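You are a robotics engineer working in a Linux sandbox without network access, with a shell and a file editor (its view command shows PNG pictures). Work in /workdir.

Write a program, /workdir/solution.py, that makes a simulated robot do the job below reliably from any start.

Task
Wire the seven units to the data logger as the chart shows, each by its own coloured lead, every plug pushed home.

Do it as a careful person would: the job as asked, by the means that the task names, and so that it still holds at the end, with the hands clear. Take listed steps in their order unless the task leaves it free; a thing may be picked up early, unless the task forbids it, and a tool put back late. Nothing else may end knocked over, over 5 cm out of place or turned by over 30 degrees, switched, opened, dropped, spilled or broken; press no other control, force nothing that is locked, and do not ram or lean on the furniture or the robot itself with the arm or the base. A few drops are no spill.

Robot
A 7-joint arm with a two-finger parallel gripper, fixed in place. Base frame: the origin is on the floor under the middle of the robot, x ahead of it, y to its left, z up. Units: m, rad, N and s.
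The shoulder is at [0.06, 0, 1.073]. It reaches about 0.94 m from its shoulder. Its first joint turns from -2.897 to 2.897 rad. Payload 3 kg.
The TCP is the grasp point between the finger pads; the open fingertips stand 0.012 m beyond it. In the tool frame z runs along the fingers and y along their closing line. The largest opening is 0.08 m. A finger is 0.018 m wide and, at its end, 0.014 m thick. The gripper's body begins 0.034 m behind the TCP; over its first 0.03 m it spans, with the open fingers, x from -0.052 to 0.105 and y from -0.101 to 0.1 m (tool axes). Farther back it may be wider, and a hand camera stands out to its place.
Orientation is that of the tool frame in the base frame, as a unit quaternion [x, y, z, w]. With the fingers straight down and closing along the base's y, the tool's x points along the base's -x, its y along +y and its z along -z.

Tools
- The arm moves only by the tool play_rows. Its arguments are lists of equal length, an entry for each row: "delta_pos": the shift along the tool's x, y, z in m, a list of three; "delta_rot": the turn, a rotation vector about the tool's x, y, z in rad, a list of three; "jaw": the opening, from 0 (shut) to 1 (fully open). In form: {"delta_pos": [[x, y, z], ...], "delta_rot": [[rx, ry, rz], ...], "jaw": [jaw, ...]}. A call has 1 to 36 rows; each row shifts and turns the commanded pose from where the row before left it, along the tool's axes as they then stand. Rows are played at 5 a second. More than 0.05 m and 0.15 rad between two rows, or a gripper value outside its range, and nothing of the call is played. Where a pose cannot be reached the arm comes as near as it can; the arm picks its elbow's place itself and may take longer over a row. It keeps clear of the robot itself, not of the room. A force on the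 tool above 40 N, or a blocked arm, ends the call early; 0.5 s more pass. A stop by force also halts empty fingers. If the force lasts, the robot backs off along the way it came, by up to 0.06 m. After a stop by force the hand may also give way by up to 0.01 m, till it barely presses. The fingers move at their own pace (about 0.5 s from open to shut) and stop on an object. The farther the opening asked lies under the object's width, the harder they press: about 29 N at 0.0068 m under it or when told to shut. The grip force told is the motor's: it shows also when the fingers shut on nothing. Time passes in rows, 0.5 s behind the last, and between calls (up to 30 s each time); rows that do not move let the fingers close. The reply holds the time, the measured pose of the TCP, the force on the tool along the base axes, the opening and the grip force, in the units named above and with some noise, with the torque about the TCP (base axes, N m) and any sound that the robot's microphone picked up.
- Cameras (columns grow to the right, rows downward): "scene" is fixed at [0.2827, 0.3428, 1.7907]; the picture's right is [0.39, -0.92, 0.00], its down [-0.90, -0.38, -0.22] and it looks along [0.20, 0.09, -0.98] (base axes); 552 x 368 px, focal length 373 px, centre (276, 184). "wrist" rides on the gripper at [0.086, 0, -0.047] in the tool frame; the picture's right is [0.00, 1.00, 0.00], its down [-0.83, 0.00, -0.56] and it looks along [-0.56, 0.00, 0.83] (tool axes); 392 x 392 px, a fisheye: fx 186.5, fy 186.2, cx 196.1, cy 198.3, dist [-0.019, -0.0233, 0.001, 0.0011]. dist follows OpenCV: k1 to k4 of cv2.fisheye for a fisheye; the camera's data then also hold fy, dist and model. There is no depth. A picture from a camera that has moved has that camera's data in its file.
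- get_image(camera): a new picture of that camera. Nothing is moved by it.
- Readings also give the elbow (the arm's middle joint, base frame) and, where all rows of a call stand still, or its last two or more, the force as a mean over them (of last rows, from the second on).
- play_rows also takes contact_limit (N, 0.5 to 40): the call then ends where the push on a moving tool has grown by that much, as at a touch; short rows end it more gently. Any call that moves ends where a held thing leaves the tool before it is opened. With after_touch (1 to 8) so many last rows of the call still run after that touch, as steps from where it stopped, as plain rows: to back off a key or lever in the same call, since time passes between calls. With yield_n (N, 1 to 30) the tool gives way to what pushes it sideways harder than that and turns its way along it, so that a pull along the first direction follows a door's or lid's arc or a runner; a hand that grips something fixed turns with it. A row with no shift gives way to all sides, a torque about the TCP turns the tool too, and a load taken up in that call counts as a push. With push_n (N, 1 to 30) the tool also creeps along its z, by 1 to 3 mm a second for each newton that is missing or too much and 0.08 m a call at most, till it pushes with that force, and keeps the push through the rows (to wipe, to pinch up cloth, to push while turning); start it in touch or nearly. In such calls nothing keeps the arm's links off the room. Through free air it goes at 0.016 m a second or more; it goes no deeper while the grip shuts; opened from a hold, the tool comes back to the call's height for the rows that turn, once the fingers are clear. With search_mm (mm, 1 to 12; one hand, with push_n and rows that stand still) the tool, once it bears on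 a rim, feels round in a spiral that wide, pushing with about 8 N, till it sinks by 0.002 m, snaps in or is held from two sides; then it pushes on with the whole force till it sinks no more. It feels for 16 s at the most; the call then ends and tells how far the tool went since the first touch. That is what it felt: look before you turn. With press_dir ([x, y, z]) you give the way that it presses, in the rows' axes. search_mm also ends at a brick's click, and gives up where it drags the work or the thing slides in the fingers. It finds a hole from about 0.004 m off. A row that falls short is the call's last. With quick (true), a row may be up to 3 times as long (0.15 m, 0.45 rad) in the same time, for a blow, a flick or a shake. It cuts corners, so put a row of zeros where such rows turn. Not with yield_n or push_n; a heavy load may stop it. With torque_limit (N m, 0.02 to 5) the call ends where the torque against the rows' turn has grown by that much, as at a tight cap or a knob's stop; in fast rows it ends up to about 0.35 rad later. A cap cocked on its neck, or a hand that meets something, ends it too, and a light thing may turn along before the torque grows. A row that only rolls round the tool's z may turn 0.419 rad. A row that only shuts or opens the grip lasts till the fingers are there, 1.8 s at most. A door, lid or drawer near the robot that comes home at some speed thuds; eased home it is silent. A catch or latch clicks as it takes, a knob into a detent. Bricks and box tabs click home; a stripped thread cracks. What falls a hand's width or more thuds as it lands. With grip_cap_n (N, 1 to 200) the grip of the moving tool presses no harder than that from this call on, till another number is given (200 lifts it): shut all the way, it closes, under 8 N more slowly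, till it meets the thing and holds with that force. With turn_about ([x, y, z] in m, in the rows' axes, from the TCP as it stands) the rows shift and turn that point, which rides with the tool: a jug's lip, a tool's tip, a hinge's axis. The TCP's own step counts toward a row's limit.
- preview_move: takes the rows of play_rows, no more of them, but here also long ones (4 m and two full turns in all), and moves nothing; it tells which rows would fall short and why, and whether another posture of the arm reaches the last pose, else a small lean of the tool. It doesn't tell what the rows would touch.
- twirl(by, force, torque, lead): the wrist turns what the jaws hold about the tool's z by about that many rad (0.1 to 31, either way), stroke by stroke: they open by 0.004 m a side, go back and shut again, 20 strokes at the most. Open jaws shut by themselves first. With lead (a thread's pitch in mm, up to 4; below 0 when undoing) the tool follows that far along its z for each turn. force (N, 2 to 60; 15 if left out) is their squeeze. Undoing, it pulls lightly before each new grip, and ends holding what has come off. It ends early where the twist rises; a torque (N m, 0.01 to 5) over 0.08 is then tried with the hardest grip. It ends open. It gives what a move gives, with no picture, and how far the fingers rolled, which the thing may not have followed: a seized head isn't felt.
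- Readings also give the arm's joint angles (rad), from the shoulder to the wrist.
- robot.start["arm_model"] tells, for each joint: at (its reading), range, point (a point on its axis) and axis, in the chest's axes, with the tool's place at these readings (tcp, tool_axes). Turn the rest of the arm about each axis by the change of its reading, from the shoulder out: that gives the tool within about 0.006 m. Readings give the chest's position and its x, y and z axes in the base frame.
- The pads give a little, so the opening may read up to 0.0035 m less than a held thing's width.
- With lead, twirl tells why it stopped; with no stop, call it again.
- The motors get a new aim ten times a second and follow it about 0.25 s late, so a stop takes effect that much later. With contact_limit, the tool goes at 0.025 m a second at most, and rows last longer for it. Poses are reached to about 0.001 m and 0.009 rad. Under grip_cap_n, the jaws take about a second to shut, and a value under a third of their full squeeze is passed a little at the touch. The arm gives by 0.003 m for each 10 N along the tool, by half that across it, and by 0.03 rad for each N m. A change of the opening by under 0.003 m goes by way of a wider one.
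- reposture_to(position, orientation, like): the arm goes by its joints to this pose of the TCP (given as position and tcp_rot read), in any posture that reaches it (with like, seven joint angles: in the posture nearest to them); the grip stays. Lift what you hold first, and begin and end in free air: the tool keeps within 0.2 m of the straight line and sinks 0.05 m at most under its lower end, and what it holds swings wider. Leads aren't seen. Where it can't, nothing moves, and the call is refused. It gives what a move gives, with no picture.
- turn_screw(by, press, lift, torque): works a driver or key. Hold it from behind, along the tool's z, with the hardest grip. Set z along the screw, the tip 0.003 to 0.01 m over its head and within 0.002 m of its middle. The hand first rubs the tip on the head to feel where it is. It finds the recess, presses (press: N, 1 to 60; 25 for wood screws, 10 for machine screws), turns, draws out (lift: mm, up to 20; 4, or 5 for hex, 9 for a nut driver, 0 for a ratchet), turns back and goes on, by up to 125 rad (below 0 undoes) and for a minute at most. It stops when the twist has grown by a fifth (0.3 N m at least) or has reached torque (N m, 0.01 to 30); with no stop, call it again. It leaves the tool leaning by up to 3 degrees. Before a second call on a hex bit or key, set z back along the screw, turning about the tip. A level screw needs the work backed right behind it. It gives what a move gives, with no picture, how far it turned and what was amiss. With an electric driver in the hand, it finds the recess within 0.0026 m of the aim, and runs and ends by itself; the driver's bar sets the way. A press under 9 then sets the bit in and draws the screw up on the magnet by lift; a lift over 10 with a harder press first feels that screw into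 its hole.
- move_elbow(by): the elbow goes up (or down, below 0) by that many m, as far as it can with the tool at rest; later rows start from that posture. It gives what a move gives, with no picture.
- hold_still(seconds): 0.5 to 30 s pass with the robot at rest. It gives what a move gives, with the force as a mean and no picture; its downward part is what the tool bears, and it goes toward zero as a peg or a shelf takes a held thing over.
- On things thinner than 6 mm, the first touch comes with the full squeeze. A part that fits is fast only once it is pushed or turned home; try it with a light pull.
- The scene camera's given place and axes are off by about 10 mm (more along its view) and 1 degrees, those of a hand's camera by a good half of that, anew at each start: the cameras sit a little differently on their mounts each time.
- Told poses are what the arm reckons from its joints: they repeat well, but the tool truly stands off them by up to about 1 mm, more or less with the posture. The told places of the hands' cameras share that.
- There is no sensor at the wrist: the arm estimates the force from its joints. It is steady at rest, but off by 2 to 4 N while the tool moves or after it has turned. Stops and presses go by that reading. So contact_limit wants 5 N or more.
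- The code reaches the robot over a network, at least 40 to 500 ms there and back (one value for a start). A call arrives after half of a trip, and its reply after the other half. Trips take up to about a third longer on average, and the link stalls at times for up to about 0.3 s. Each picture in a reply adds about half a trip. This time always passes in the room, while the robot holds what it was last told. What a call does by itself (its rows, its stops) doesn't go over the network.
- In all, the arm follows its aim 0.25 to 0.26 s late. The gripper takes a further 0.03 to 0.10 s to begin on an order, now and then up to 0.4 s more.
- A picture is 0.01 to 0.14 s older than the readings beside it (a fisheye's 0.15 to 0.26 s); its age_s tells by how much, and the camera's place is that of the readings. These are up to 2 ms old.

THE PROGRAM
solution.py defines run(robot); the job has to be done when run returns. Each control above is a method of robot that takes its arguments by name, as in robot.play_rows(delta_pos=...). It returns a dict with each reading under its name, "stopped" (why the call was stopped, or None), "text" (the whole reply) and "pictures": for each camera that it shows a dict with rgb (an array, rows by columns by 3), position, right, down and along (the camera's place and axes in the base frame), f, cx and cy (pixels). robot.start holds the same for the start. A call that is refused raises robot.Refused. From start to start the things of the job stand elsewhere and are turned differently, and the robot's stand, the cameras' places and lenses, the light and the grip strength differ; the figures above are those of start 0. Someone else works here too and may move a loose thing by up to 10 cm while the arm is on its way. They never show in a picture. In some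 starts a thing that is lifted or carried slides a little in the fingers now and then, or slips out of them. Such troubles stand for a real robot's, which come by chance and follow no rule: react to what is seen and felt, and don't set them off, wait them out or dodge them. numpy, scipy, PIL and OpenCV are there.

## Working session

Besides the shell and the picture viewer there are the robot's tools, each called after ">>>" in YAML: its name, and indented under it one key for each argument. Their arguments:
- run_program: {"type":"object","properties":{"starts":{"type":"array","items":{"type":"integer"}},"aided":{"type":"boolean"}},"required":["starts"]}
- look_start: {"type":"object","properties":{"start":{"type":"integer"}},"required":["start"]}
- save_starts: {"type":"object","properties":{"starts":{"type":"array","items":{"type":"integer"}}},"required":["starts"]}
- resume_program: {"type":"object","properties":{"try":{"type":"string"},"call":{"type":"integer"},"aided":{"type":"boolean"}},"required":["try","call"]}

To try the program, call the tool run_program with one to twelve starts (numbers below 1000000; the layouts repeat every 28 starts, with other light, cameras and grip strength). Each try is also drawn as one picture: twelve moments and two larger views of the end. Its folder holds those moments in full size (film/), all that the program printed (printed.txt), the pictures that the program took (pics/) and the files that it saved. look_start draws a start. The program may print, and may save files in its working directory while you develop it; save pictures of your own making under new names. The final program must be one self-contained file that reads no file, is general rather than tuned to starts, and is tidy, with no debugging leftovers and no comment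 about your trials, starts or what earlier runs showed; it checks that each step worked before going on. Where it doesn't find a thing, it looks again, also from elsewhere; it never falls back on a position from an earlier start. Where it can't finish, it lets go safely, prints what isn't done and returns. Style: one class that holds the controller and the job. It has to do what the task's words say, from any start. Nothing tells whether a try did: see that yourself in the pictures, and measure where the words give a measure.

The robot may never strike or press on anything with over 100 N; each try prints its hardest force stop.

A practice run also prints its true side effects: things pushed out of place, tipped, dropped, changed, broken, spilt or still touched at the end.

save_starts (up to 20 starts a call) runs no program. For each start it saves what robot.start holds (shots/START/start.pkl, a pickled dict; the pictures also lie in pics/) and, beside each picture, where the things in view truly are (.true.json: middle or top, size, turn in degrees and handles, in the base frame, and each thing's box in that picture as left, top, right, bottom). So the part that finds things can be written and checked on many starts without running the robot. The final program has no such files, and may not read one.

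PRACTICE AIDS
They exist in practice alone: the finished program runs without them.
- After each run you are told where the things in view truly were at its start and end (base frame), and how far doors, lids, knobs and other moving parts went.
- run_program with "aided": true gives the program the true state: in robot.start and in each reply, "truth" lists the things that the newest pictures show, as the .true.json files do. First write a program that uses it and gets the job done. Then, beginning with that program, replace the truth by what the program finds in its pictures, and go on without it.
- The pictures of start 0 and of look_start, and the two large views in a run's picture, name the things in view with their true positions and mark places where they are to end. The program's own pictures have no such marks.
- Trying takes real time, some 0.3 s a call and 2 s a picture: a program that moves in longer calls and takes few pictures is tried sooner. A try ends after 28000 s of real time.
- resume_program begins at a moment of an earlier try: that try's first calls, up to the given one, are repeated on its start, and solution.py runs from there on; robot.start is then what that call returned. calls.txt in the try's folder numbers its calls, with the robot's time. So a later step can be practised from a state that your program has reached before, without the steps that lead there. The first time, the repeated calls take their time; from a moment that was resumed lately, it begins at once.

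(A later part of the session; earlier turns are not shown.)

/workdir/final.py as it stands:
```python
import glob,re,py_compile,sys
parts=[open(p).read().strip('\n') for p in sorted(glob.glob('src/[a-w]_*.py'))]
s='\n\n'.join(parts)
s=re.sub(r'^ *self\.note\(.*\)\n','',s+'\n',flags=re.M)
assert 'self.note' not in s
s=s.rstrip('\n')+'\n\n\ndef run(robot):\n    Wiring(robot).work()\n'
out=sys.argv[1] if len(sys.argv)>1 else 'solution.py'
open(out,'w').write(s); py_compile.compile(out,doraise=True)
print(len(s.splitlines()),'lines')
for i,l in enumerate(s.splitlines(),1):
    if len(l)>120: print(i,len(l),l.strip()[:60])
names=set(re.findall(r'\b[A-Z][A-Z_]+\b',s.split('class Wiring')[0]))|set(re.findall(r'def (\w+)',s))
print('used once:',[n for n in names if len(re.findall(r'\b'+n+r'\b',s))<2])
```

>>> run_program:
  starts: [31,32,36,37,42,43,44,45]
  aided: true

```text
start 31: the program ran to its end; ended at 686 s after 488 calls; force stops 0; side effects: none; picture: runs/037_start31/film.png
truly, at the start (base frame, m): red lead middle [0.306, 0.346, 0.743]; red plug middle [0.436, 0.394, 0.746], turned -80.0 degrees; red plug middle [0.444, 0.346, 0.746], turned -80.0 degrees; green lead middle [0.16, 0.382, 0.743]; green plug middle [0.275, 0.453, 0.746], turned -68.0 degrees; green plug middle [0.293, 0.409, 0.746], turned -68.0 degrees; yellow lead middle [0.47, 0.08, 0.743]; yellow plug middle [0.563, 0.181, 0.746], turned -53.0 degrees; yellow plug middle [0.593, 0.143, 0.746], turned -53.0 degrees; blue lead middle [0.424, 0.154, 0.743]; blue plug middle [0.465, 0.285, 0.747], turned -27.0 degrees; blue plug middle [0.507, 0.263, 0.747], turned -28.0 degrees; white lead middle [0.675, -0.058, 0.743]; white plug middle [0.753, 0.053, 0.746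], turned -25.0 degrees; white plug middle [0.71, 0.073, 0.746], turned -25.0 degrees; purple lead middle [0.577, 0.002, 0.743]
truly, at the end (base frame, m): red lead middle [0.408, 0.326, 0.763]; red plug middle [0.356, 0.518, 0.78], turned -45.0 degrees; red plug middle [0.593, 0.28, 0.78], turned -45.0 degrees; green lead middle [0.401, 0.301, 0.757]; green plug middle [0.407, 0.464, 0.78], turned -45.0 degrees; green plug middle [0.565, 0.306, 0.78], turned -45.0 degrees; yellow lead middle [0.472, 0.237, 0.762]; yellow plug middle [0.462, 0.412, 0.78], turned -45.0 degrees; yellow plug middle [0.647, 0.227, 0.78], turned -45.0 degrees; blue lead middle [0.473, 0.218, 0.756]; blue plug middle [0.514, 0.359, 0.78], turned -45.0 degrees; blue plug middle [0.62, 0.253, 0.78], turned -45.0 degrees; white lead middle [0.644, 0.044, 0.758]; white plug middle [0.778, 0.092, 0.78], turned -45.0 degrees; white plug middle [0.699, 0.171, 0.78], turned -45.0 degrees; purple lead middle [0.666, 0.035, 0.76]
FILLED 14 draws 3 pops 0 notes 0

start 32: the program ran to its end; ended at 659 s after 478 calls; force stops 0; side effects: none; picture: runs/037_start32/film.png
truly, at the start (base frame, m): red lead middle [0.265, 0.418, 0.743]; red plug middle [0.374, 0.501, 0.746], turned -63.0 degrees; red plug middle [0.396, 0.458, 0.746], turned -63.0 degrees; green lead middle [0.171, 0.538, 0.743]; green plug middle [0.286, 0.608, 0.746], turned -69.0 degrees; green plug middle [0.303, 0.563, 0.746], turned -69.0 degrees; yellow lead middle [0.426, 0.25, 0.743]; yellow plug middle [0.508, 0.36, 0.746], turned -47.0 degrees; yellow plug middle [0.541, 0.325, 0.746], turned -47.0 degrees; blue lead middle [0.328, 0.309, 0.743]; blue plug middle [0.418, 0.413, 0.747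], turned -51.0 degrees; blue plug middle [0.448, 0.375, 0.747], turned -51.0 degrees; white lead middle [0.66, 0.038, 0.743]; white plug middle [0.707, 0.165, 0.746], turned -9.0 degrees; white plug middle [0.66, 0.173, 0.746], turned -13.0 degrees; purple lead middle [0.478, 0.186, 0.743]
truly, at the end (base frame, m): red lead middle [0.369, 0.434, 0.763]; red plug middle [0.32, 0.624, 0.78], turned -45.0 degrees; red plug middle [0.558, 0.386, 0.78], turned -45.0 degrees; green lead middle [0.36, 0.414, 0.758]; green plug middle [0.372, 0.569, 0.78], turned -45.0 degrees; green plug middle [0.529, 0.412, 0.78], turned -46.0 degrees; yellow lead middle [0.438, 0.342, 0.761]; yellow plug middle [0.426, 0.518, 0.78], turned -45.0 degrees; yellow plug middle [0.612, 0.333, 0.78], turned -45.0 degrees; blue lead middle [0.442, 0.32, 0.757]; blue plug middle [0.479, 0.465, 0.78], turned -45.0 degrees; blue plug middle [0.585, 0.359, 0.78], turned -45.0 degrees; white lead middle [0.64, 0.128, 0.758]; white plug middle [0.743, 0.198, 0.78], turned -45.0 degrees; white plug middle [0.664, 0.277, 0.78], turned -44.0 degrees; purple lead middle [0.63, 0.141, 0.761]
FILLED 14 draws 3 pops 0 notes 1

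start 36: the program ran to its end; ended at 614 s after 428 calls; force stops 0; side effects: none; picture: runs/037_start36/film.png
truly, at the start (base frame, m): red lead middle [0.305, 0.426, 0.743]; red plug middle [0.337, 0.56, 0.746], turned -24.0 degrees; red plug middle [0.381, 0.541, 0.746], turned -24.0 degrees; green lead middle [0.165, 0.469, 0.743]; green plug middle [0.221, 0.592, 0.746], turned -35.0 degrees; green plug middle [0.261, 0.565, 0.746], turned -35.0 degrees; yellow lead middle [0.451, 0.333, 0.743]; yellow plug middle [0.557, 0.419, 0.746], turned -54.0 degrees; yellow plug middle [0.579, 0.381, 0.746], turned -59.0 degrees; blue lead middle [0.405, 0.367, 0.744]; blue plug middle [0.46, 0.49, 0.747], turned -32.0 degrees; blue plug middle [0.501, 0.466, 0.747], turned -34.0 degrees; white lead middle [0.584, 0.126, 0.743]; white plug middle [0.69, 0.21, 0.746], turned -41.0 degrees; white plug middle [0.654, 0.242, 0.746], turned -41.0 degrees; purple lead middle [0.506, 0.169, 0.743]
truly, at the end (base frame, m): red lead middle [0.369, 0.506, 0.761]; red plug middle [0.32, 0.695, 0.78], turned -45.0 degrees; red plug middle [0.558, 0.457, 0.78], turned -45.0 degrees; green lead middle [0.366, 0.476, 0.76]; green plug middle [0.371, 0.64, 0.78], turned -45.0 degrees; green plug middle [0.529, 0.482, 0.78], turned -45.0 degrees; yellow lead middle [0.441, 0.411, 0.76]; yellow plug middle [0.426, 0.589, 0.78], turned -44.0 degrees; yellow plug middle [0.612, 0.403, 0.78], turned -45.0 degrees; blue lead middle [0.443, 0.39, 0.756]; blue plug middle [0.479, 0.536, 0.78], turned -45.0 degrees; blue plug middle [0.585, 0.43, 0.78], turned -45.0 degrees; white lead middle [0.608, 0.221, 0.758]; white plug middle [0.743, 0.269, 0.78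], turned -45.0 degrees; white plug middle [0.664, 0.348, 0.78], turned -45.0 degrees; purple lead middle [0.632, 0.21, 0.76]
FILLED 14 draws 0 pops 0 notes 0

start 37: the program ran to its end; ended at 687 s after 499 calls; force stops 0; side effects: none; picture: runs/037_start37/film.png
truly, at the start (base frame, m): red lead middle [0.383, 0.302, 0.743]; red plug middle [0.372, 0.44, 0.746], turned -7.0 degrees; red plug middle [0.409, 0.433, 0.746], turned 2.0 degrees; green lead middle [0.159, 0.346, 0.741]; green plug middle [0.253, 0.443, 0.746], turned -54.0 degrees; green plug middle [0.281, 0.404, 0.746], turned -54.0 degrees; yellow lead middle [0.432, 0.194, 0.743]; yellow plug middle [0.527, 0.297, 0.746], turned -44.0 degrees; yellow plug middle [0.552, 0.253, 0.746], turned -52.0 degrees; blue lead middle [0.377, 0.309, 0.745]; blue plug middle [0.477, 0.403, 0.747], turned -54.0 degrees; blue plug middle [0.503, 0.362, 0.747], turned -56.0 degrees; white lead middle [0.638, 0.071, 0.743]; white plug middle [0.762, 0.124, 0.746], turned -56.0 degrees; white plug middle [0.736, 0.164, 0.746], turned -56.0 degrees; purple lead middle [0.547, 0.133, 0.743]
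truly, at the end (base frame, m): red lead middle [0.41, 0.396, 0.76]; red plug middle [0.356, 0.589, 0.78], turned -45.0 degrees; red plug middle [0.594, 0.351, 0.78], turned -45.0 degrees; green lead middle [0.402, 0.369, 0.76]; green plug middle [0.407, 0.534, 0.779], turned -45.0 degrees; green plug middle [0.565, 0.376, 0.78], turned -45.0 degrees; yellow lead middle [0.487, 0.301, 0.76]; yellow plug middle [0.462, 0.483, 0.78], turned -45.0 degrees; yellow plug middle [0.647, 0.297, 0.78], turned -45.0 degrees; blue lead middle [0.474, 0.288, 0.757]; blue plug middle [0.514, 0.43, 0.78], turned -45.0 degrees; blue plug middle [0.62, 0.324, 0.78], turned -45.0 degrees; white lead middle [0.655, 0.106, 0.756]; white plug middle [0.778, 0.163, 0.78], turned -45.0 degrees; white plug middle [0.699, 0.242, 0.78], turned -45.0 degrees; purple lead middle [0.666, 0.106, 0.76]
FILLED 14 draws 4 pops 0 notes 2

start 42: the program ran to its end; ended at 764 s after 545 calls; force stops 0; side effects: none; picture: runs/037_start42/film.png
truly, at the start (base frame, m): red lead middle [0.268, 0.463, 0.743]; red plug middle [0.296, 0.598, 0.746], turned -22.0 degrees; red plug middle [0.341, 0.58, 0.746], turned -22.0 degrees; green lead middle [0.131, 0.647, 0.743]; green plug middle [0.21, 0.757, 0.746], turned -46.0 degrees; green plug middle [0.243, 0.722, 0.746], turned -46.0 degrees; yellow lead middle [0.499, 0.378, 0.743]; yellow plug middle [0.53, 0.512, 0.746], turned -23.0 degrees; yellow plug middle [0.574, 0.493, 0.746], turned -23.0 degrees; blue lead middle [0.316, 0.531, 0.746]; blue plug middle [0.396, 0.636, 0.747], turned -42.0 degrees; blue plug middle [0.432, 0.604, 0.747], turned -42.0 degrees; white lead middle [0.558, 0.212, 0.743]; white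 plug middle [0.661, 0.3, 0.746], turned -40.0 degrees; white plug middle [0.624, 0.33, 0.746], turned -40.0 degrees; purple lead middle [0.543, 0.303, 0.743]
truly, at the end (base frame, m): red lead middle [0.334, 0.611, 0.762]; red plug middle [0.285, 0.801, 0.78], turned -45.0 degrees; red plug middle [0.523, 0.563, 0.78], turned -46.0 degrees; green lead middle [0.327, 0.588, 0.759]; green plug middle [0.336, 0.746, 0.78], turned -44.0 degrees; green plug middle [0.494, 0.588, 0.78], turned -45.0 degrees; yellow lead middle [0.402, 0.52, 0.76]; yellow plug middle [0.391, 0.695, 0.78], turned -45.0 degrees; yellow plug middle [0.577, 0.509, 0.78], turned -45.0 degrees; blue lead middle [0.402, 0.504, 0.756]; blue plug middle [0.444, 0.642, 0.78], turned -45.0 degrees; blue plug middle [0.549, 0.536, 0.78], turned -45.0 degrees; white lead middle [0.572, 0.328, 0.758]; white plug middle [0.708, 0.375, 0.78], turned -45.0 degrees; white plug middle [0.628, 0.454, 0.78], turned -45.0 degrees; purple lead middle [0.597, 0.316, 0.76]
FILLED 14 draws 4 pops 0 notes 2

start 43: the program ran to its end; ended at 826 s after 548 calls; force stops 0; side effects: none; picture: runs/037_start43/film.png
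truly, at the start (base frame, m): red lead middle [0.326, 0.327, 0.743]; red plug middle [0.42, 0.428, 0.746], turned -53.0 degrees; red plug middle [0.449, 0.389, 0.746], turned -53.0 degrees; green lead middle [0.229, 0.468, 0.743]; green plug middle [0.307, 0.578, 0.746], turned -46.0 degrees; green plug middle [0.341, 0.543, 0.746], turned -46.0 degrees; yellow lead middle [0.505, 0.243, 0.743]; yellow plug middle [0.596, 0.346, 0.746], turned -52.0 degrees; yellow plug middle [0.626, 0.308, 0.746], turned -52.0 degrees; blue lead middle [0.445, 0.332, 0.743]; blue plug middle [0.526, 0.443, 0.747], turned -46.0 degrees; blue plug middle [0.559, 0.408, 0.747], turned -46.0 degrees; white lead middle [0.736, 0.026, 0.743]; white plug middle [0.786, 0.15, 0.746], turned -15.0 degrees; white plug middle [0.74, 0.161, 0.747], turned -5.0 degrees; purple lead middle [0.531, 0.156, 0.743]
truly, at the end (base frame, m): red lead middle [0.44, 0.435, 0.761]; red plug middle [0.391, 0.624, 0.78], turned -45.0 degrees; red plug middle [0.629, 0.386, 0.78], turned -45.0 degrees; green lead middle [0.437, 0.405, 0.761]; green plug middle [0.442, 0.569, 0.781], turned -45.0 degrees; green plug middle [0.6, 0.411, 0.78], turned -45.0 degrees; yellow lead middle [0.509, 0.343, 0.76]; yellow plug middle [0.497, 0.518, 0.78], turned -45.0 degrees; yellow plug middle [0.683, 0.333, 0.78], turned -45.0 degrees; blue lead middle [0.513, 0.319, 0.756]; blue plug middle [0.55, 0.465, 0.78], turned -45.0 degrees; blue plug middle [0.656, 0.359, 0.78], turned -45.0 degrees; white lead middle [0.686, 0.153, 0.76]; white plug middle [0.735, 0.277, 0.78], turned -45.0 degrees; white plug middle [0.814, 0.198, 0.78], turned -45.0 degrees; purple lead middle [0.696, 0.146, 0.76]
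FILLED 14 draws 3 pops 1 notes 1

start 44: the program ran to its end; ended at 752 s after 532 calls; force stops 1, the hardest at 40 N; side effects: none; picture: runs/037_start44/film.png
truly, at the start (base frame, m): red lead middle [0.274, 0.304, 0.743]; red plug middle [0.311, 0.436, 0.746], turned -26.0 degrees; red plug middle [0.354, 0.415, 0.746], turned -26.0 degrees; green lead middle [0.163, 0.471, 0.743]; green plug middle [0.25, 0.574, 0.746], turned -50.0 degrees; green plug middle [0.28, 0.537, 0.746], turned -50.0 degrees; yellow lead middle [0.414, 0.226, 0.744]; yellow plug middle [0.515, 0.307, 0.746], turned -61.0 degrees; yellow plug middle [0.535, 0.297, 0.746], turned -53.0 degrees; blue lead middle [0.418, 0.279, 0.744]; blue plug middle [0.453, 0.413, 0.747], turned -27.0 degrees; blue plug middle [0.492, 0.392, 0.747], turned -25.0 degrees; white lead middle [0.615, 0.015, 0.743]; white plug middle [0.682, 0.132, 0.746], turned -16.0 degrees; white plug middle [0.636, 0.147, 0.746], turned -24.0 degrees; purple lead middle [0.511, 0.102, 0.743]
truly, at the end (base frame, m): red lead middle [0.37, 0.434, 0.76]; red plug middle [0.32, 0.624, 0.78], turned -45.0 degrees; red plug middle [0.558, 0.386, 0.78], turned -45.0 degrees; green lead middle [0.37, 0.401, 0.76]; green plug middle [0.371, 0.57, 0.78], turned -45.0 degrees; green plug middle [0.529, 0.412, 0.781], turned -46.0 degrees; yellow lead middle [0.452, 0.358, 0.764]; yellow plug middle [0.612, 0.333, 0.78], turned -46.0 degrees; yellow plug middle [0.426, 0.518, 0.78], turned -45.0 degrees; blue lead middle [0.442, 0.32, 0.756]; blue plug middle [0.479, 0.465, 0.78], turned -45.0 degrees; blue plug middle [0.585, 0.359, 0.78], turned -45.0 degrees; white lead middle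 [0.622, 0.141, 0.758]; white plug middle [0.743, 0.198, 0.78], turned -45.0 degrees; white plug middle [0.664, 0.277, 0.78], turned -45.0 degrees; purple lead middle [0.627, 0.146, 0.761]
FILLED 14 draws 5 pops 0 notes 0

start 45: the program ran to its end; ended at 865 s after 549 calls; force stops 0; side effects: none; picture: runs/037_start45/film.png
truly, at the start (base frame, m): red lead middle [0.347, 0.439, 0.743]; red plug middle [0.416, 0.558, 0.746], turned -40.0 degrees; red plug middle [0.453, 0.527, 0.746], turned -40.0 degrees; green lead middle [0.216, 0.583, 0.743]; green plug middle [0.319, 0.67, 0.746], turned -60.0 degrees; green plug middle [0.343, 0.629, 0.746], turned -60.0 degrees; yellow lead middle [0.491, 0.278, 0.743]; yellow plug middle [0.589, 0.371, 0.746], turned -55.0 degrees; yellow plug middle [0.617, 0.335, 0.746], turned -57.0 degrees; blue lead middle [0.447, 0.318, 0.744]; blue plug middle [0.508, 0.44, 0.747], turned -34.0 degrees; blue plug middle [0.548, 0.413, 0.747], turned -41.0 degrees; white lead middle [0.713, 0.125, 0.743]; white plug middle [0.808, 0.221, 0.746], turned -34.0 degrees; white plug middle [0.768, 0.248, 0.746], turned -34.0 degrees; purple lead middle [0.614, 0.173, 0.743]
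truly, at the end (base frame, m): red lead middle [0.441, 0.506, 0.76]; red plug middle [0.391, 0.695, 0.78], turned -45.0 degrees; red plug middle [0.629, 0.457, 0.78], turned -45.0 degrees; green lead middle [0.442, 0.474, 0.76]; green plug middle [0.442, 0.64, 0.78], turned -45.0 degrees; green plug middle [0.6, 0.482, 0.78], turned -46.0 degrees; yellow lead middle [0.522, 0.429, 0.764]; yellow plug middle [0.683, 0.403, 0.78], turned -45.0 degrees; yellow plug middle [0.497, 0.589, 0.78], turned -45.0 degrees; blue lead middle [0.512, 0.392, 0.755]; blue plug middle [0.55, 0.536, 0.78], turned -45.0 degrees; blue plug middle [0.656, 0.43, 0.78], turned -45.0 degrees; white lead middle [0.703, 0.207, 0.758]; white plug middle [0.813, 0.269, 0.779], turned -45.0 degrees; white plug middle [0.735, 0.348, 0.78], turned -45.0 degrees; purple lead middle [0.702, 0.211, 0.76]
FILLED 14 draws 5 pops 0 notes 1
```

```bash
cd /workdir; for r in runs/037_*; do echo "== $r"; grep -v "^ \|^\[\|^frame\|^order" $r/dev.txt; grep "UNFLIP\|HEARD\|stop: \|ROLLED\|UNKINK" $r/dev.txt | grep -v "it sank" | cut -c1-150; awk '/seat/{s=1} s&&/regrip/{print} /seat/{g=$(NF-2); h=$NF; if (g>0.85||h>4||h<-4) print}' $r/dev.txt; done
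```

```text
== runs/037_start31
== runs/037_start32
something lies in the way of the fingers at the green lead
== runs/037_start36
== runs/037_start37
the fingers closed to 0.0000 m on the red lead
the fingers closed to 0.0000 m on the red lead
== runs/037_start42
the fingers closed to 0.0000 m on the green lead
the fingers closed to 0.0111 m on the green plug
== runs/037_start43
the purple plug has come out of port 5
   [439] HEARD ['heard: pop']
     seat port 5 [6.7, 21.0, -2.4] m-0.50 gap -19.6 h -12.3
== runs/037_start44
== runs/037_start45
something lies in the way of the fingers at the green lead
     seat SONAR [-0.1, -1.0, -0.7] m0.97 gap 1.2 h 1.2
     regrip [0.4, -2.3, 0.4]  [1.4, -1.8, -0.5]
```

```bash
cd /workdir && cp -r src src_037 && python3 final.py && sed -n 1,100p solution.py && grep -n "#" solution.py | grep -v -- "-----" ; sed -n '/def insert/,$p' solution.py
```

```text
1433 lines
used once: ['FORCE', 'TRACKER', 'BEACON', 'SONAR', '__init__', 'BUMPER']
"""Wire seven units to a data logger, each by its own coloured lead.

Places are given in the bench frame: x runs along the row of devices, y into their front
faces and z up from the table, with the origin under the logger's middle port.
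"""
from collections import Counter, namedtuple
from functools import partial
from itertools import combinations, permutations, product
from types import SimpleNamespace

import cv2
import numpy as np
from scipy.ndimage import map_coordinates
from scipy.optimize import least_squares, linear_sum_assignment
from scipy.spatial.transform import Rotation

UP = np.array([0.0, 0.0, 1.0])
AHEAD = np.array([0.0, 1.0, 0.0])

# The equipment. A kind of plug: its body, the length of its metal tip and its socket's mouth.
Kind = namedtuple("Kind", "width height tip mouth round")
JACK = Kind(0.012, 0.012, 0.014, (0.0044, 0.0044), True)
BARREL = Kind(0.013, 0.013, 0.011, (0.0064, 0.0064), True)
FLAT = Kind(0.018, 0.012, 0.009, (0.0133, 0.0057), False)
TALL = Kind(0.016, 0.014, 0.013, (0.0132, 0.0091), False)
BODY, SLEEVE, BEVEL, CABLE = 0.028, 0.010, 0.0012, 0.47
LEADS = {"red": JACK, "green": FLAT, "yellow": JACK, "blue": TALL,
         "white": FLAT, "purple": TALL, "orange": BARREL}
HUES = {"red": 2, "orange": 23, "yellow": 46, "green": 123, "blue": 220, "purple": 270}
Plug = namedtuple("Plug", "colour centre axes match")
Socket = namedtuple("Socket", "name x kind")
UNITS = [Socket("BEACON", -0.4125, JACK), Socket("FORCE", -0.3375, FLAT),
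         Socket("BUMPER", -0.2625, JACK), Socket("CAMERA", -0.1875, TALL),
         Socket("SONAR", 0.1875, FLAT), Socket("TRACKER", 0.2625, TALL),
         Socket("12 V", 0.3375, BARREL)]
PORTS = [Socket(f"port {i + 1}", 0.038 * (i - 3), kind)
         for i, kind in enumerate((FLAT, JACK, TALL, JACK, TALL, FLAT, BARREL))]
SOCKET_Z, HOUSING_Z = 0.040, 0.076
USUAL_TABLE_Z, TABLE_FRONT, TABLE_END = 0.74, -0.31, 0.37

# The chart: where its board stands, and its layout in pixels once it is set straight.
CHART_FOOT, CHART_LEAN = 0.16, 0.45
PITCH, LETTER_SIZE, DIGIT_SIZE, BAR = 40, 21, 25, (240, 390)
NAME_COLUMN, PORT_COLUMN = slice(20, 236), slice(500, 610)
CHART_VIEWS = [((0, -0.03, 0.27), 0.8), ((0.03, -0.01, 0.26), 0.9), ((-0.04, -0.01, 0.26), 0.9),
               ((0, -0.08, 0.25), 0.8), ((0.06, -0.05, 0.28), 0.8), ((-0.07, -0.05, 0.28), 0.8)]

CAMERA, FINGER, FINGERTIP = np.array([0.086, 0, -0.047]), 0.015, 0.012
TILT, UPRIGHT, FLIPPED = 0.24, 0.05, 2.3
FAST, SLOW = 0.045, 0.004
PINCH_Z, GRIP_Z, CARRY_Z = 0.0135, 0.016, 0.075
HEADROOM, ASIDE = 0.02, [-0.04, -0.03, -0.02, -0.01, 0.01, 0.02, 0.03, 0.04]
LIFT_REACH = 0.05
HOVER_Y = -0.125
TRIES = 24
SOCKET_VIEWS = [((0, -0.10, 0.12), 0, 0.25), ((0, -0.06, 0.10), 0.6, 0.3), ((0, -0.07, 0.13), 0, -0.1),
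                ((0, -0.06, 0.10), -0.6, 0.3), ((0.21, -0.09, 0.10), 0, 0.25), ((-0.3, -0.08, 0.10), 0, 0.25),
                ((0, -0.06, 0.13), 0, 0.65)]
STATIONS = [(-0.33, -0.15), (-0.05, -0.15), (0.22, -0.15)]
CORNERS = [(-0.19, -0.1), (0.09, -0.1), (0.3, -0.24), (0.05, -0.27), (-0.22, -0.27), (-0.48, -0.2)]
SEAT_STATIONS = (-0.375, -0.225, -0.06, 0.06, 0.25)
# How far a plug may be shifted and turned, in its own axes, from where it is thought to be.
FLAT_ON_TABLE, LIFTED = [0.01, 0.01, 0, 0, 0, 0.8], [0.004, 0.004, 0.004, 0.1, 0, 0.1]
IN_SOCKET, COCKED = [0.0005, 0.004, 0.001, 0.02, 0, 0], [0.002, 0.001, 0, 0, 0, 0.1]
# Maps of the table have a cell for each square millimetre.
MAP_CORNER, MAP_SHAPE = np.array([-0.7, -0.42]), (480, 1200)
HEIGHTS = np.arange(-0.0055, 0.065, 0.004)
Grip = namedtuple("Grip", "cost place heading width opening shallow run aside floor")
Hold = namedtuple("Hold", "cost grip back pointing")


class Wiring:
    class Failed(Exception):
        """A step that did not work."""

    def __init__(self, robot):
        self.robot = robot
        self.reply = robot.start
        self.origin, self.axes = np.array([0.0, 0.0, USUAL_TABLE_Z]), np.eye(3)
        self.mount = np.zeros(6)
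        self.jaw = 1.0
        self.aim = self.measured()
        self.chart, self.filled, self.loose = {}, {}, {}
        self.sights, self.lying, self.missed, self.laid, self.sounds = [], [], [], [], []
        self.upsets = 0

    # ---------------------------------------------------------------- moving

    @staticmethod
    def forward(heading):
        return np.array([-np.sin(heading), np.cos(heading), 0.0])

    @staticmethod
    def level(heading):
        return Rotation.from_rotvec(heading * UP).as_matrix()

    @staticmethod
    def heading(axes):
        return np.arctan2(-axes[0, 1], axes[1, 1])

20:# The equipment. A kind of plug: its body, the length of its metal tip and its socket's mouth.
41:# The chart: where its board stands, and its layout in pixels once it is set straight.
62:# How far a plug may be shifted and turned, in its own axes, from where it is thought to be.
65:# Maps of the table have a cell for each square millimetre.
804:            # At the height of the sockets the fingers are wider than at their tips.
1166:        # A cable may spring up between the fingers; they open wide so as not to take it along.
1357:                # A face may have the plug's own colour, so the fit goes by the plug's rear end.
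    def insert(self, held, socket, tilt, roll):
        """Put the held plug into the socket before it and push it home."""
        home, axes = self.carrying(held, self.seated(socket, held.colour).centre, roll)
        tip, heard = socket.kind.tip, len(self.sounds)

        def snapped():
            return "snap" in self.sounds[heard:]

        self.move((home - (tip + 0.003) * AHEAD, axes, 0.004))
        self.push(home[1] + 0.003, 10)
        if not snapped() and self.measured_place()[1] < home[1] - tip + 0.0035:
            self.move((home - (tip + 0.001) * AHEAD, axes, 0.004))
            self.move(rest=2, push_n=15, search_mm=4, press_dir=(AHEAD @ self.turn).tolist())
            self.aim = self.measured()
            astray = np.linalg.norm((self.place - home)[::2]) > 0.006
            if not snapped() and (astray or self.place[1] < home[1] - tip + 0.003):
                self.move((np.r_[self.place[0], home[1] - tip - 0.012, self.place[2]], None, SLOW))
                raise self.Failed(f"the {held.colour} plug did not find the mouth of {socket.name}")
        if not snapped():
            self.move((self.place - 0.001 * AHEAD, None, 0.002))
            self.push(home[1] + 0.008, 24)
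        if not snapped():
            self.move((self.place - 0.001 * AHEAD, None, 0.002))
            self.regrip(socket, min(self.place[1] - home[1], 0) - BODY / 2, tilt, roll)
            self.push(self.place[1] + 0.015, 28)
        if not snapped():
            self.move((self.place - 0.025 * AHEAD, None, 0.003))
            raise self.Failed(f"the {held.colour} plug did not go home in {socket.name}")
        self.move((self.place - 0.0005 * AHEAD, None, 0.002))
        self.let_go()
        self.filled[socket] = held.colour

    def press_home(self, socket, depth):
        """Push home a plug that stands out of its socket, its middle at this depth."""
        tilt, roll = self.stance(socket)
        turn = Rotation.from_rotvec(roll * AHEAD).as_matrix()
        above = np.array([socket.x, depth, SOCKET_Z]) + turn @ [0, -0.008, 0.032]
        self.travel(above, turn @ self.hand(0, tilt), jaw=socket.kind.width + 0.009)
        self.regrip(socket, depth, tilt, roll)
        self.push(self.place[1] - depth - BODY / 2 + 0.006, 24)
        self.move((self.place - 0.0005 * AHEAD, None, 0.002))

    def put_down(self):
        """Lay down whatever the fingers hold, back from the faces, and rise clear."""
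        if self.jaw == 0 and self.reply["width"] > 0.002 and self.place[2] > 0.028:
            here = self.place
            things = [plug.centre for plug in self.lying] + [[socket.x, -0.1, 0] for socket in self.filled]
            spots = self.grid(np.clip(here[0] + np.arange(-0.06, 0.065, 0.01), -0.5, 0.32), min(here[1], -0.11), 0.0)
            spot = max(spots, key=lambda spot: min([np.linalg.norm(spot - thing) for thing in things] + [0.06])
                       - 0.2 * abs(spot[0] - here[0]))
            self.move((np.r_[here[:2], CARRY_Z], None, 0.015), (spot + CARRY_Z * UP, self.hand(), 0.02),
                      (spot + 0.035 * UP, None, 0.012))
            self.move((spot + (GRIP_Z + 0.004) * UP, None, SLOW), contact_limit=6)
        self.let_go()

    # ---------------------------------------------------------------- the job

    def open_ends(self, colour):
        return sorted((socket for socket in self.chart[colour] if socket not in self.filled), key=lambda end: end.x)

    def course(self, colour):
        """Points along the V in which a lead will come to lie."""
        left, right = sorted(socket.x for socket in self.chart[colour])
        depth = 0.045 + np.sqrt(0.22 ** 2 - min(right - left, 0.4) ** 2 / 4)
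        corners = np.array([[left, 0], [left, -0.048], [(left + right) / 2, -depth], [right, -0.048], [right, 0]])
        return np.vstack([np.linspace(a, b, 30) for a, b in zip(corners, corners[1:])])

    def plan_order(self, scene):
        """The order of the leads in which each is least hindered by those before it and those after it."""
        harm = dict.fromkeys(permutations(LEADS, 2), 0.0)
        for plug in scene.plugs:
            beside = self.footprint(plug, 0.014, 0.02, 0.018)
            cable = self.stroke([plug.centre] + [place for place, _ in self.trace(scene, plug)], 1)
            for other, cover in scene.cover.items():
                if other != plug.colour:
                    harm[plug.colour, other] += min((cover * beside).sum() / 300, 0.6) + (cover * cable).sum() / 10
                    gap = np.linalg.norm(self.course(other) - plug.centre[:2], axis=1).min()
                    harm[other, plug.colour] += np.interp(gap, (0.015, 0.035, 0.07), (1, 0.3, 0))
        order = min(permutations(LEADS), key=lambda order: sum(harm[pair] for pair in combinations(order, 2)))
        return order

    def socket_for(self, plug, twins):
        """The open socket that suits a plug best, and what it costs to cross its twin or to shut that in."""
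        def bother(socket):
            other = [end for end in self.chart[plug.colour] if end != socket][0]
            return sum(3 * ((twin.centre[0] - plug.centre[0]) * (other.x - socket.x) < 0)
                       + 6 * (abs(twin.centre[0] - socket.x) < 0.04 and twin.centre[1] > -0.075) for twin in twins)

        socket = min(self.open_ends(plug.colour), key=lambda socket: bother(socket) - abs(socket.x - plug.centre[0]))
        return socket, bother(socket)

    def choices(self, scene, plug, path, twins=()):
        """The ways to go on with a free plug, each with its cost: to plug it in, or to draw it out first."""
        socket, bother = self.socket_for(plug, twins)
        areas = self.clutter(scene, plug, path)
        grip = self.plan_grip(plug, areas) if plug.match else None
        draw = self.plan_draw(plug, path, areas) if not grip or grip.cost + bother + len(self.missed) > 2.5 else None
        merit = 10 * abs(socket.x - plug.centre[0]) * (not bother) - 10 * max(0.8 - plug.match, 0)
        if grip:
            yield grip.cost + bother + len(self.missed) - merit, partial(self.plug_in, scene, plug, path, grip, socket)
        if draw:
            yield draw[0].cost + 2 + 1.5 * len(self.laid) - merit, partial(self.draw_out, scene, plug, *draw)

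    def plug_in(self, scene, plug, path, grip, socket):
        tilt, roll = self.stance(socket)
        held = self.take(scene, plug, path, grip, tilt)
        self.moved(plug)
        self.carry(held, socket, roll)
        self.insert(held, socket, tilt, roll)
        self.laid, self.missed, self.upsets = [], [], 0

    def advance(self, colour):
        """One attempt to put a free plug of the lead into one of its open sockets, or to free a plug for that."""
        view, choices = self.seek(colour), []
        if view:
            scene = self.survey(view)
            plugs = [self.refit(scene, plug, *scene.views) for plug in scene.plugs if plug.colour == colour]
            for plug in plugs:
                path, twins = self.own_cable(scene, plug), [twin for twin in plugs if twin is not plug]
                if plug.match > 0.45 and plug.centre[2] < 0.017:
                    choices += self.choices(scene, plug, path, twins)
                elif plug.match > 0.3 and len(path) > 10:
                    choices += self.choices(scene, plug._replace(match=0), path)
        if not choices:
            scene = self.survey_table()
            for plug, path in self.loose_ends(scene, colour):
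                choices += self.choices(scene, plug, path)
        if not choices:
            raise self.Failed(f"no hold was found on the {colour} lead")
        min(choices, key=lambda choice: choice[0])[1]()

    def sight_plugs(self, sockets):
        """Each of these sockets with its plug as it is seen."""
        seen = {}
        for x in SEAT_STATIONS:
            near = [socket for socket in sockets if min(SEAT_STATIONS, key=lambda at: abs(at - socket.x)) == x]
            view = self.hover([x, -0.06, 0.18], 0.1) if near else None
            for socket in near:
                home = self.seated(socket, self.filled[socket])
                # A face may have the plug's own colour, so the fit goes by the plug's rear end.
                face = self.grid(socket.x + np.linspace(-0.04, 0.04, 5), 0.0, [0, SOCKET_Z, HOUSING_Z])
                rear = home._replace(centre=home.centre - 0.006 * AHEAD)
                view.ignored = self.shape(view, [face]) * (1 - self.outline(view, [rear]))
                seen[socket] = self.fit_plug([view], self.fit_plug([view], home, IN_SOCKET), COCKED)
        return seen

    @staticmethod
    def gap(plug):
        """How far a plug that is seen in its socket stands out. A coloured one's dim rear edge does not show."""
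        return -BODY / 2 - plug.centre[1] + (0.0002 if plug.colour == "white" else 0.0014)

    def inspect(self):
        """Look at the plugs in their sockets: push home those that stand out, strike off those that are gone."""
        self.sounds, doubtful = [], list(self.filled)
        for last in (False, False, False, True):
            self.loose = {}
            for socket, plug in self.sight_plugs(doubtful).items():
                if plug.match < 0.3:
                    print(f"the {plug.colour} plug has come out of {socket.name}")
                    del self.filled[socket]
                    self.lying.append(plug._replace(centre=self.seated(socket, plug.colour).centre - 0.06 * AHEAD))
                elif self.gap(plug) > 0.001 or abs(self.heading(plug.axes)) > 0.085:
                    self.loose[socket] = plug
            if last or not self.loose:
                return
            for socket, plug in self.loose.items():
                try:
                    self.press_home(socket, -BODY / 2 - self.gap(plug))
                except self.Failed as why:
                    print(why)
                self.let_go()
            doubtful = [socket for socket in self.filled if any(abs(socket.x - other.x) < 0.05 for other in self.loose)]

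    def wire(self, order):
        """Plug in lead after lead; one that keeps failing waits until the others have had their turn."""
        tries, last, inspected = Counter(), None, False
        while True:
            waiting = [colour for colour in order if self.open_ends(colour) and tries[colour] < TRIES]
            if inspected and not waiting and "pop" not in self.sounds:
                return
            inspected = not waiting or "pop" in self.sounds
            try:
                if inspected:
                    self.inspect()
                    continue
                colour = min(waiting, key=lambda colour: tries[colour] // 8)
                if colour != last:
                    self.laid, self.missed, last = [], [], colour
                tries[colour] += 1
                self.advance(colour)
            except (self.Failed, self.robot.Refused) as why:
                print(why)
                self.put_down()

    def work(self):
        try:
            self.find_devices()
            self.read_chart()
            scene = self.survey_table()
            self.feel_table(scene)
            self.wire(self.plan_order(scene))
        except (self.Failed, self.robot.Refused) as why:
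            print(why)
            self.put_down()
        self.move((np.r_[self.place[:2], max(self.place[2], 0.2)], None, FAST), jaw=0.08, rest=1)
        if not self.chart:
            print("Not done: no unit is wired.")
        for colour in self.chart:
            for socket in self.open_ends(colour):
                print(f"Not done: the {colour} lead is not plugged into {socket.name}.")
        for socket, plug in self.loose.items():
            print(f"Not done: the {plug.colour} plug does not look fully home in {socket.name}.")


def run(robot):
    Wiring(robot).work()
```

```bash
cd /workdir && python3 final.py && wc -l solution.py && python3 -m py_compile solution.py && grep -n "open(\|truth\|note" solution.py | head; ls runs | tail -5; md5sum solution.py
```

```text
1433 lines
used once: ['BEACON', 'SONAR', 'BUMPER', 'TRACKER', '__init__', 'FORCE']
1433 solution.py
630:        """A picture from over a place; notes where free plugs lie in it."""
037_start37
037_start42
037_start43
037_start44
037_start45
34d74e6c54efaec6892b45e014e9b3d4  solution.py
```

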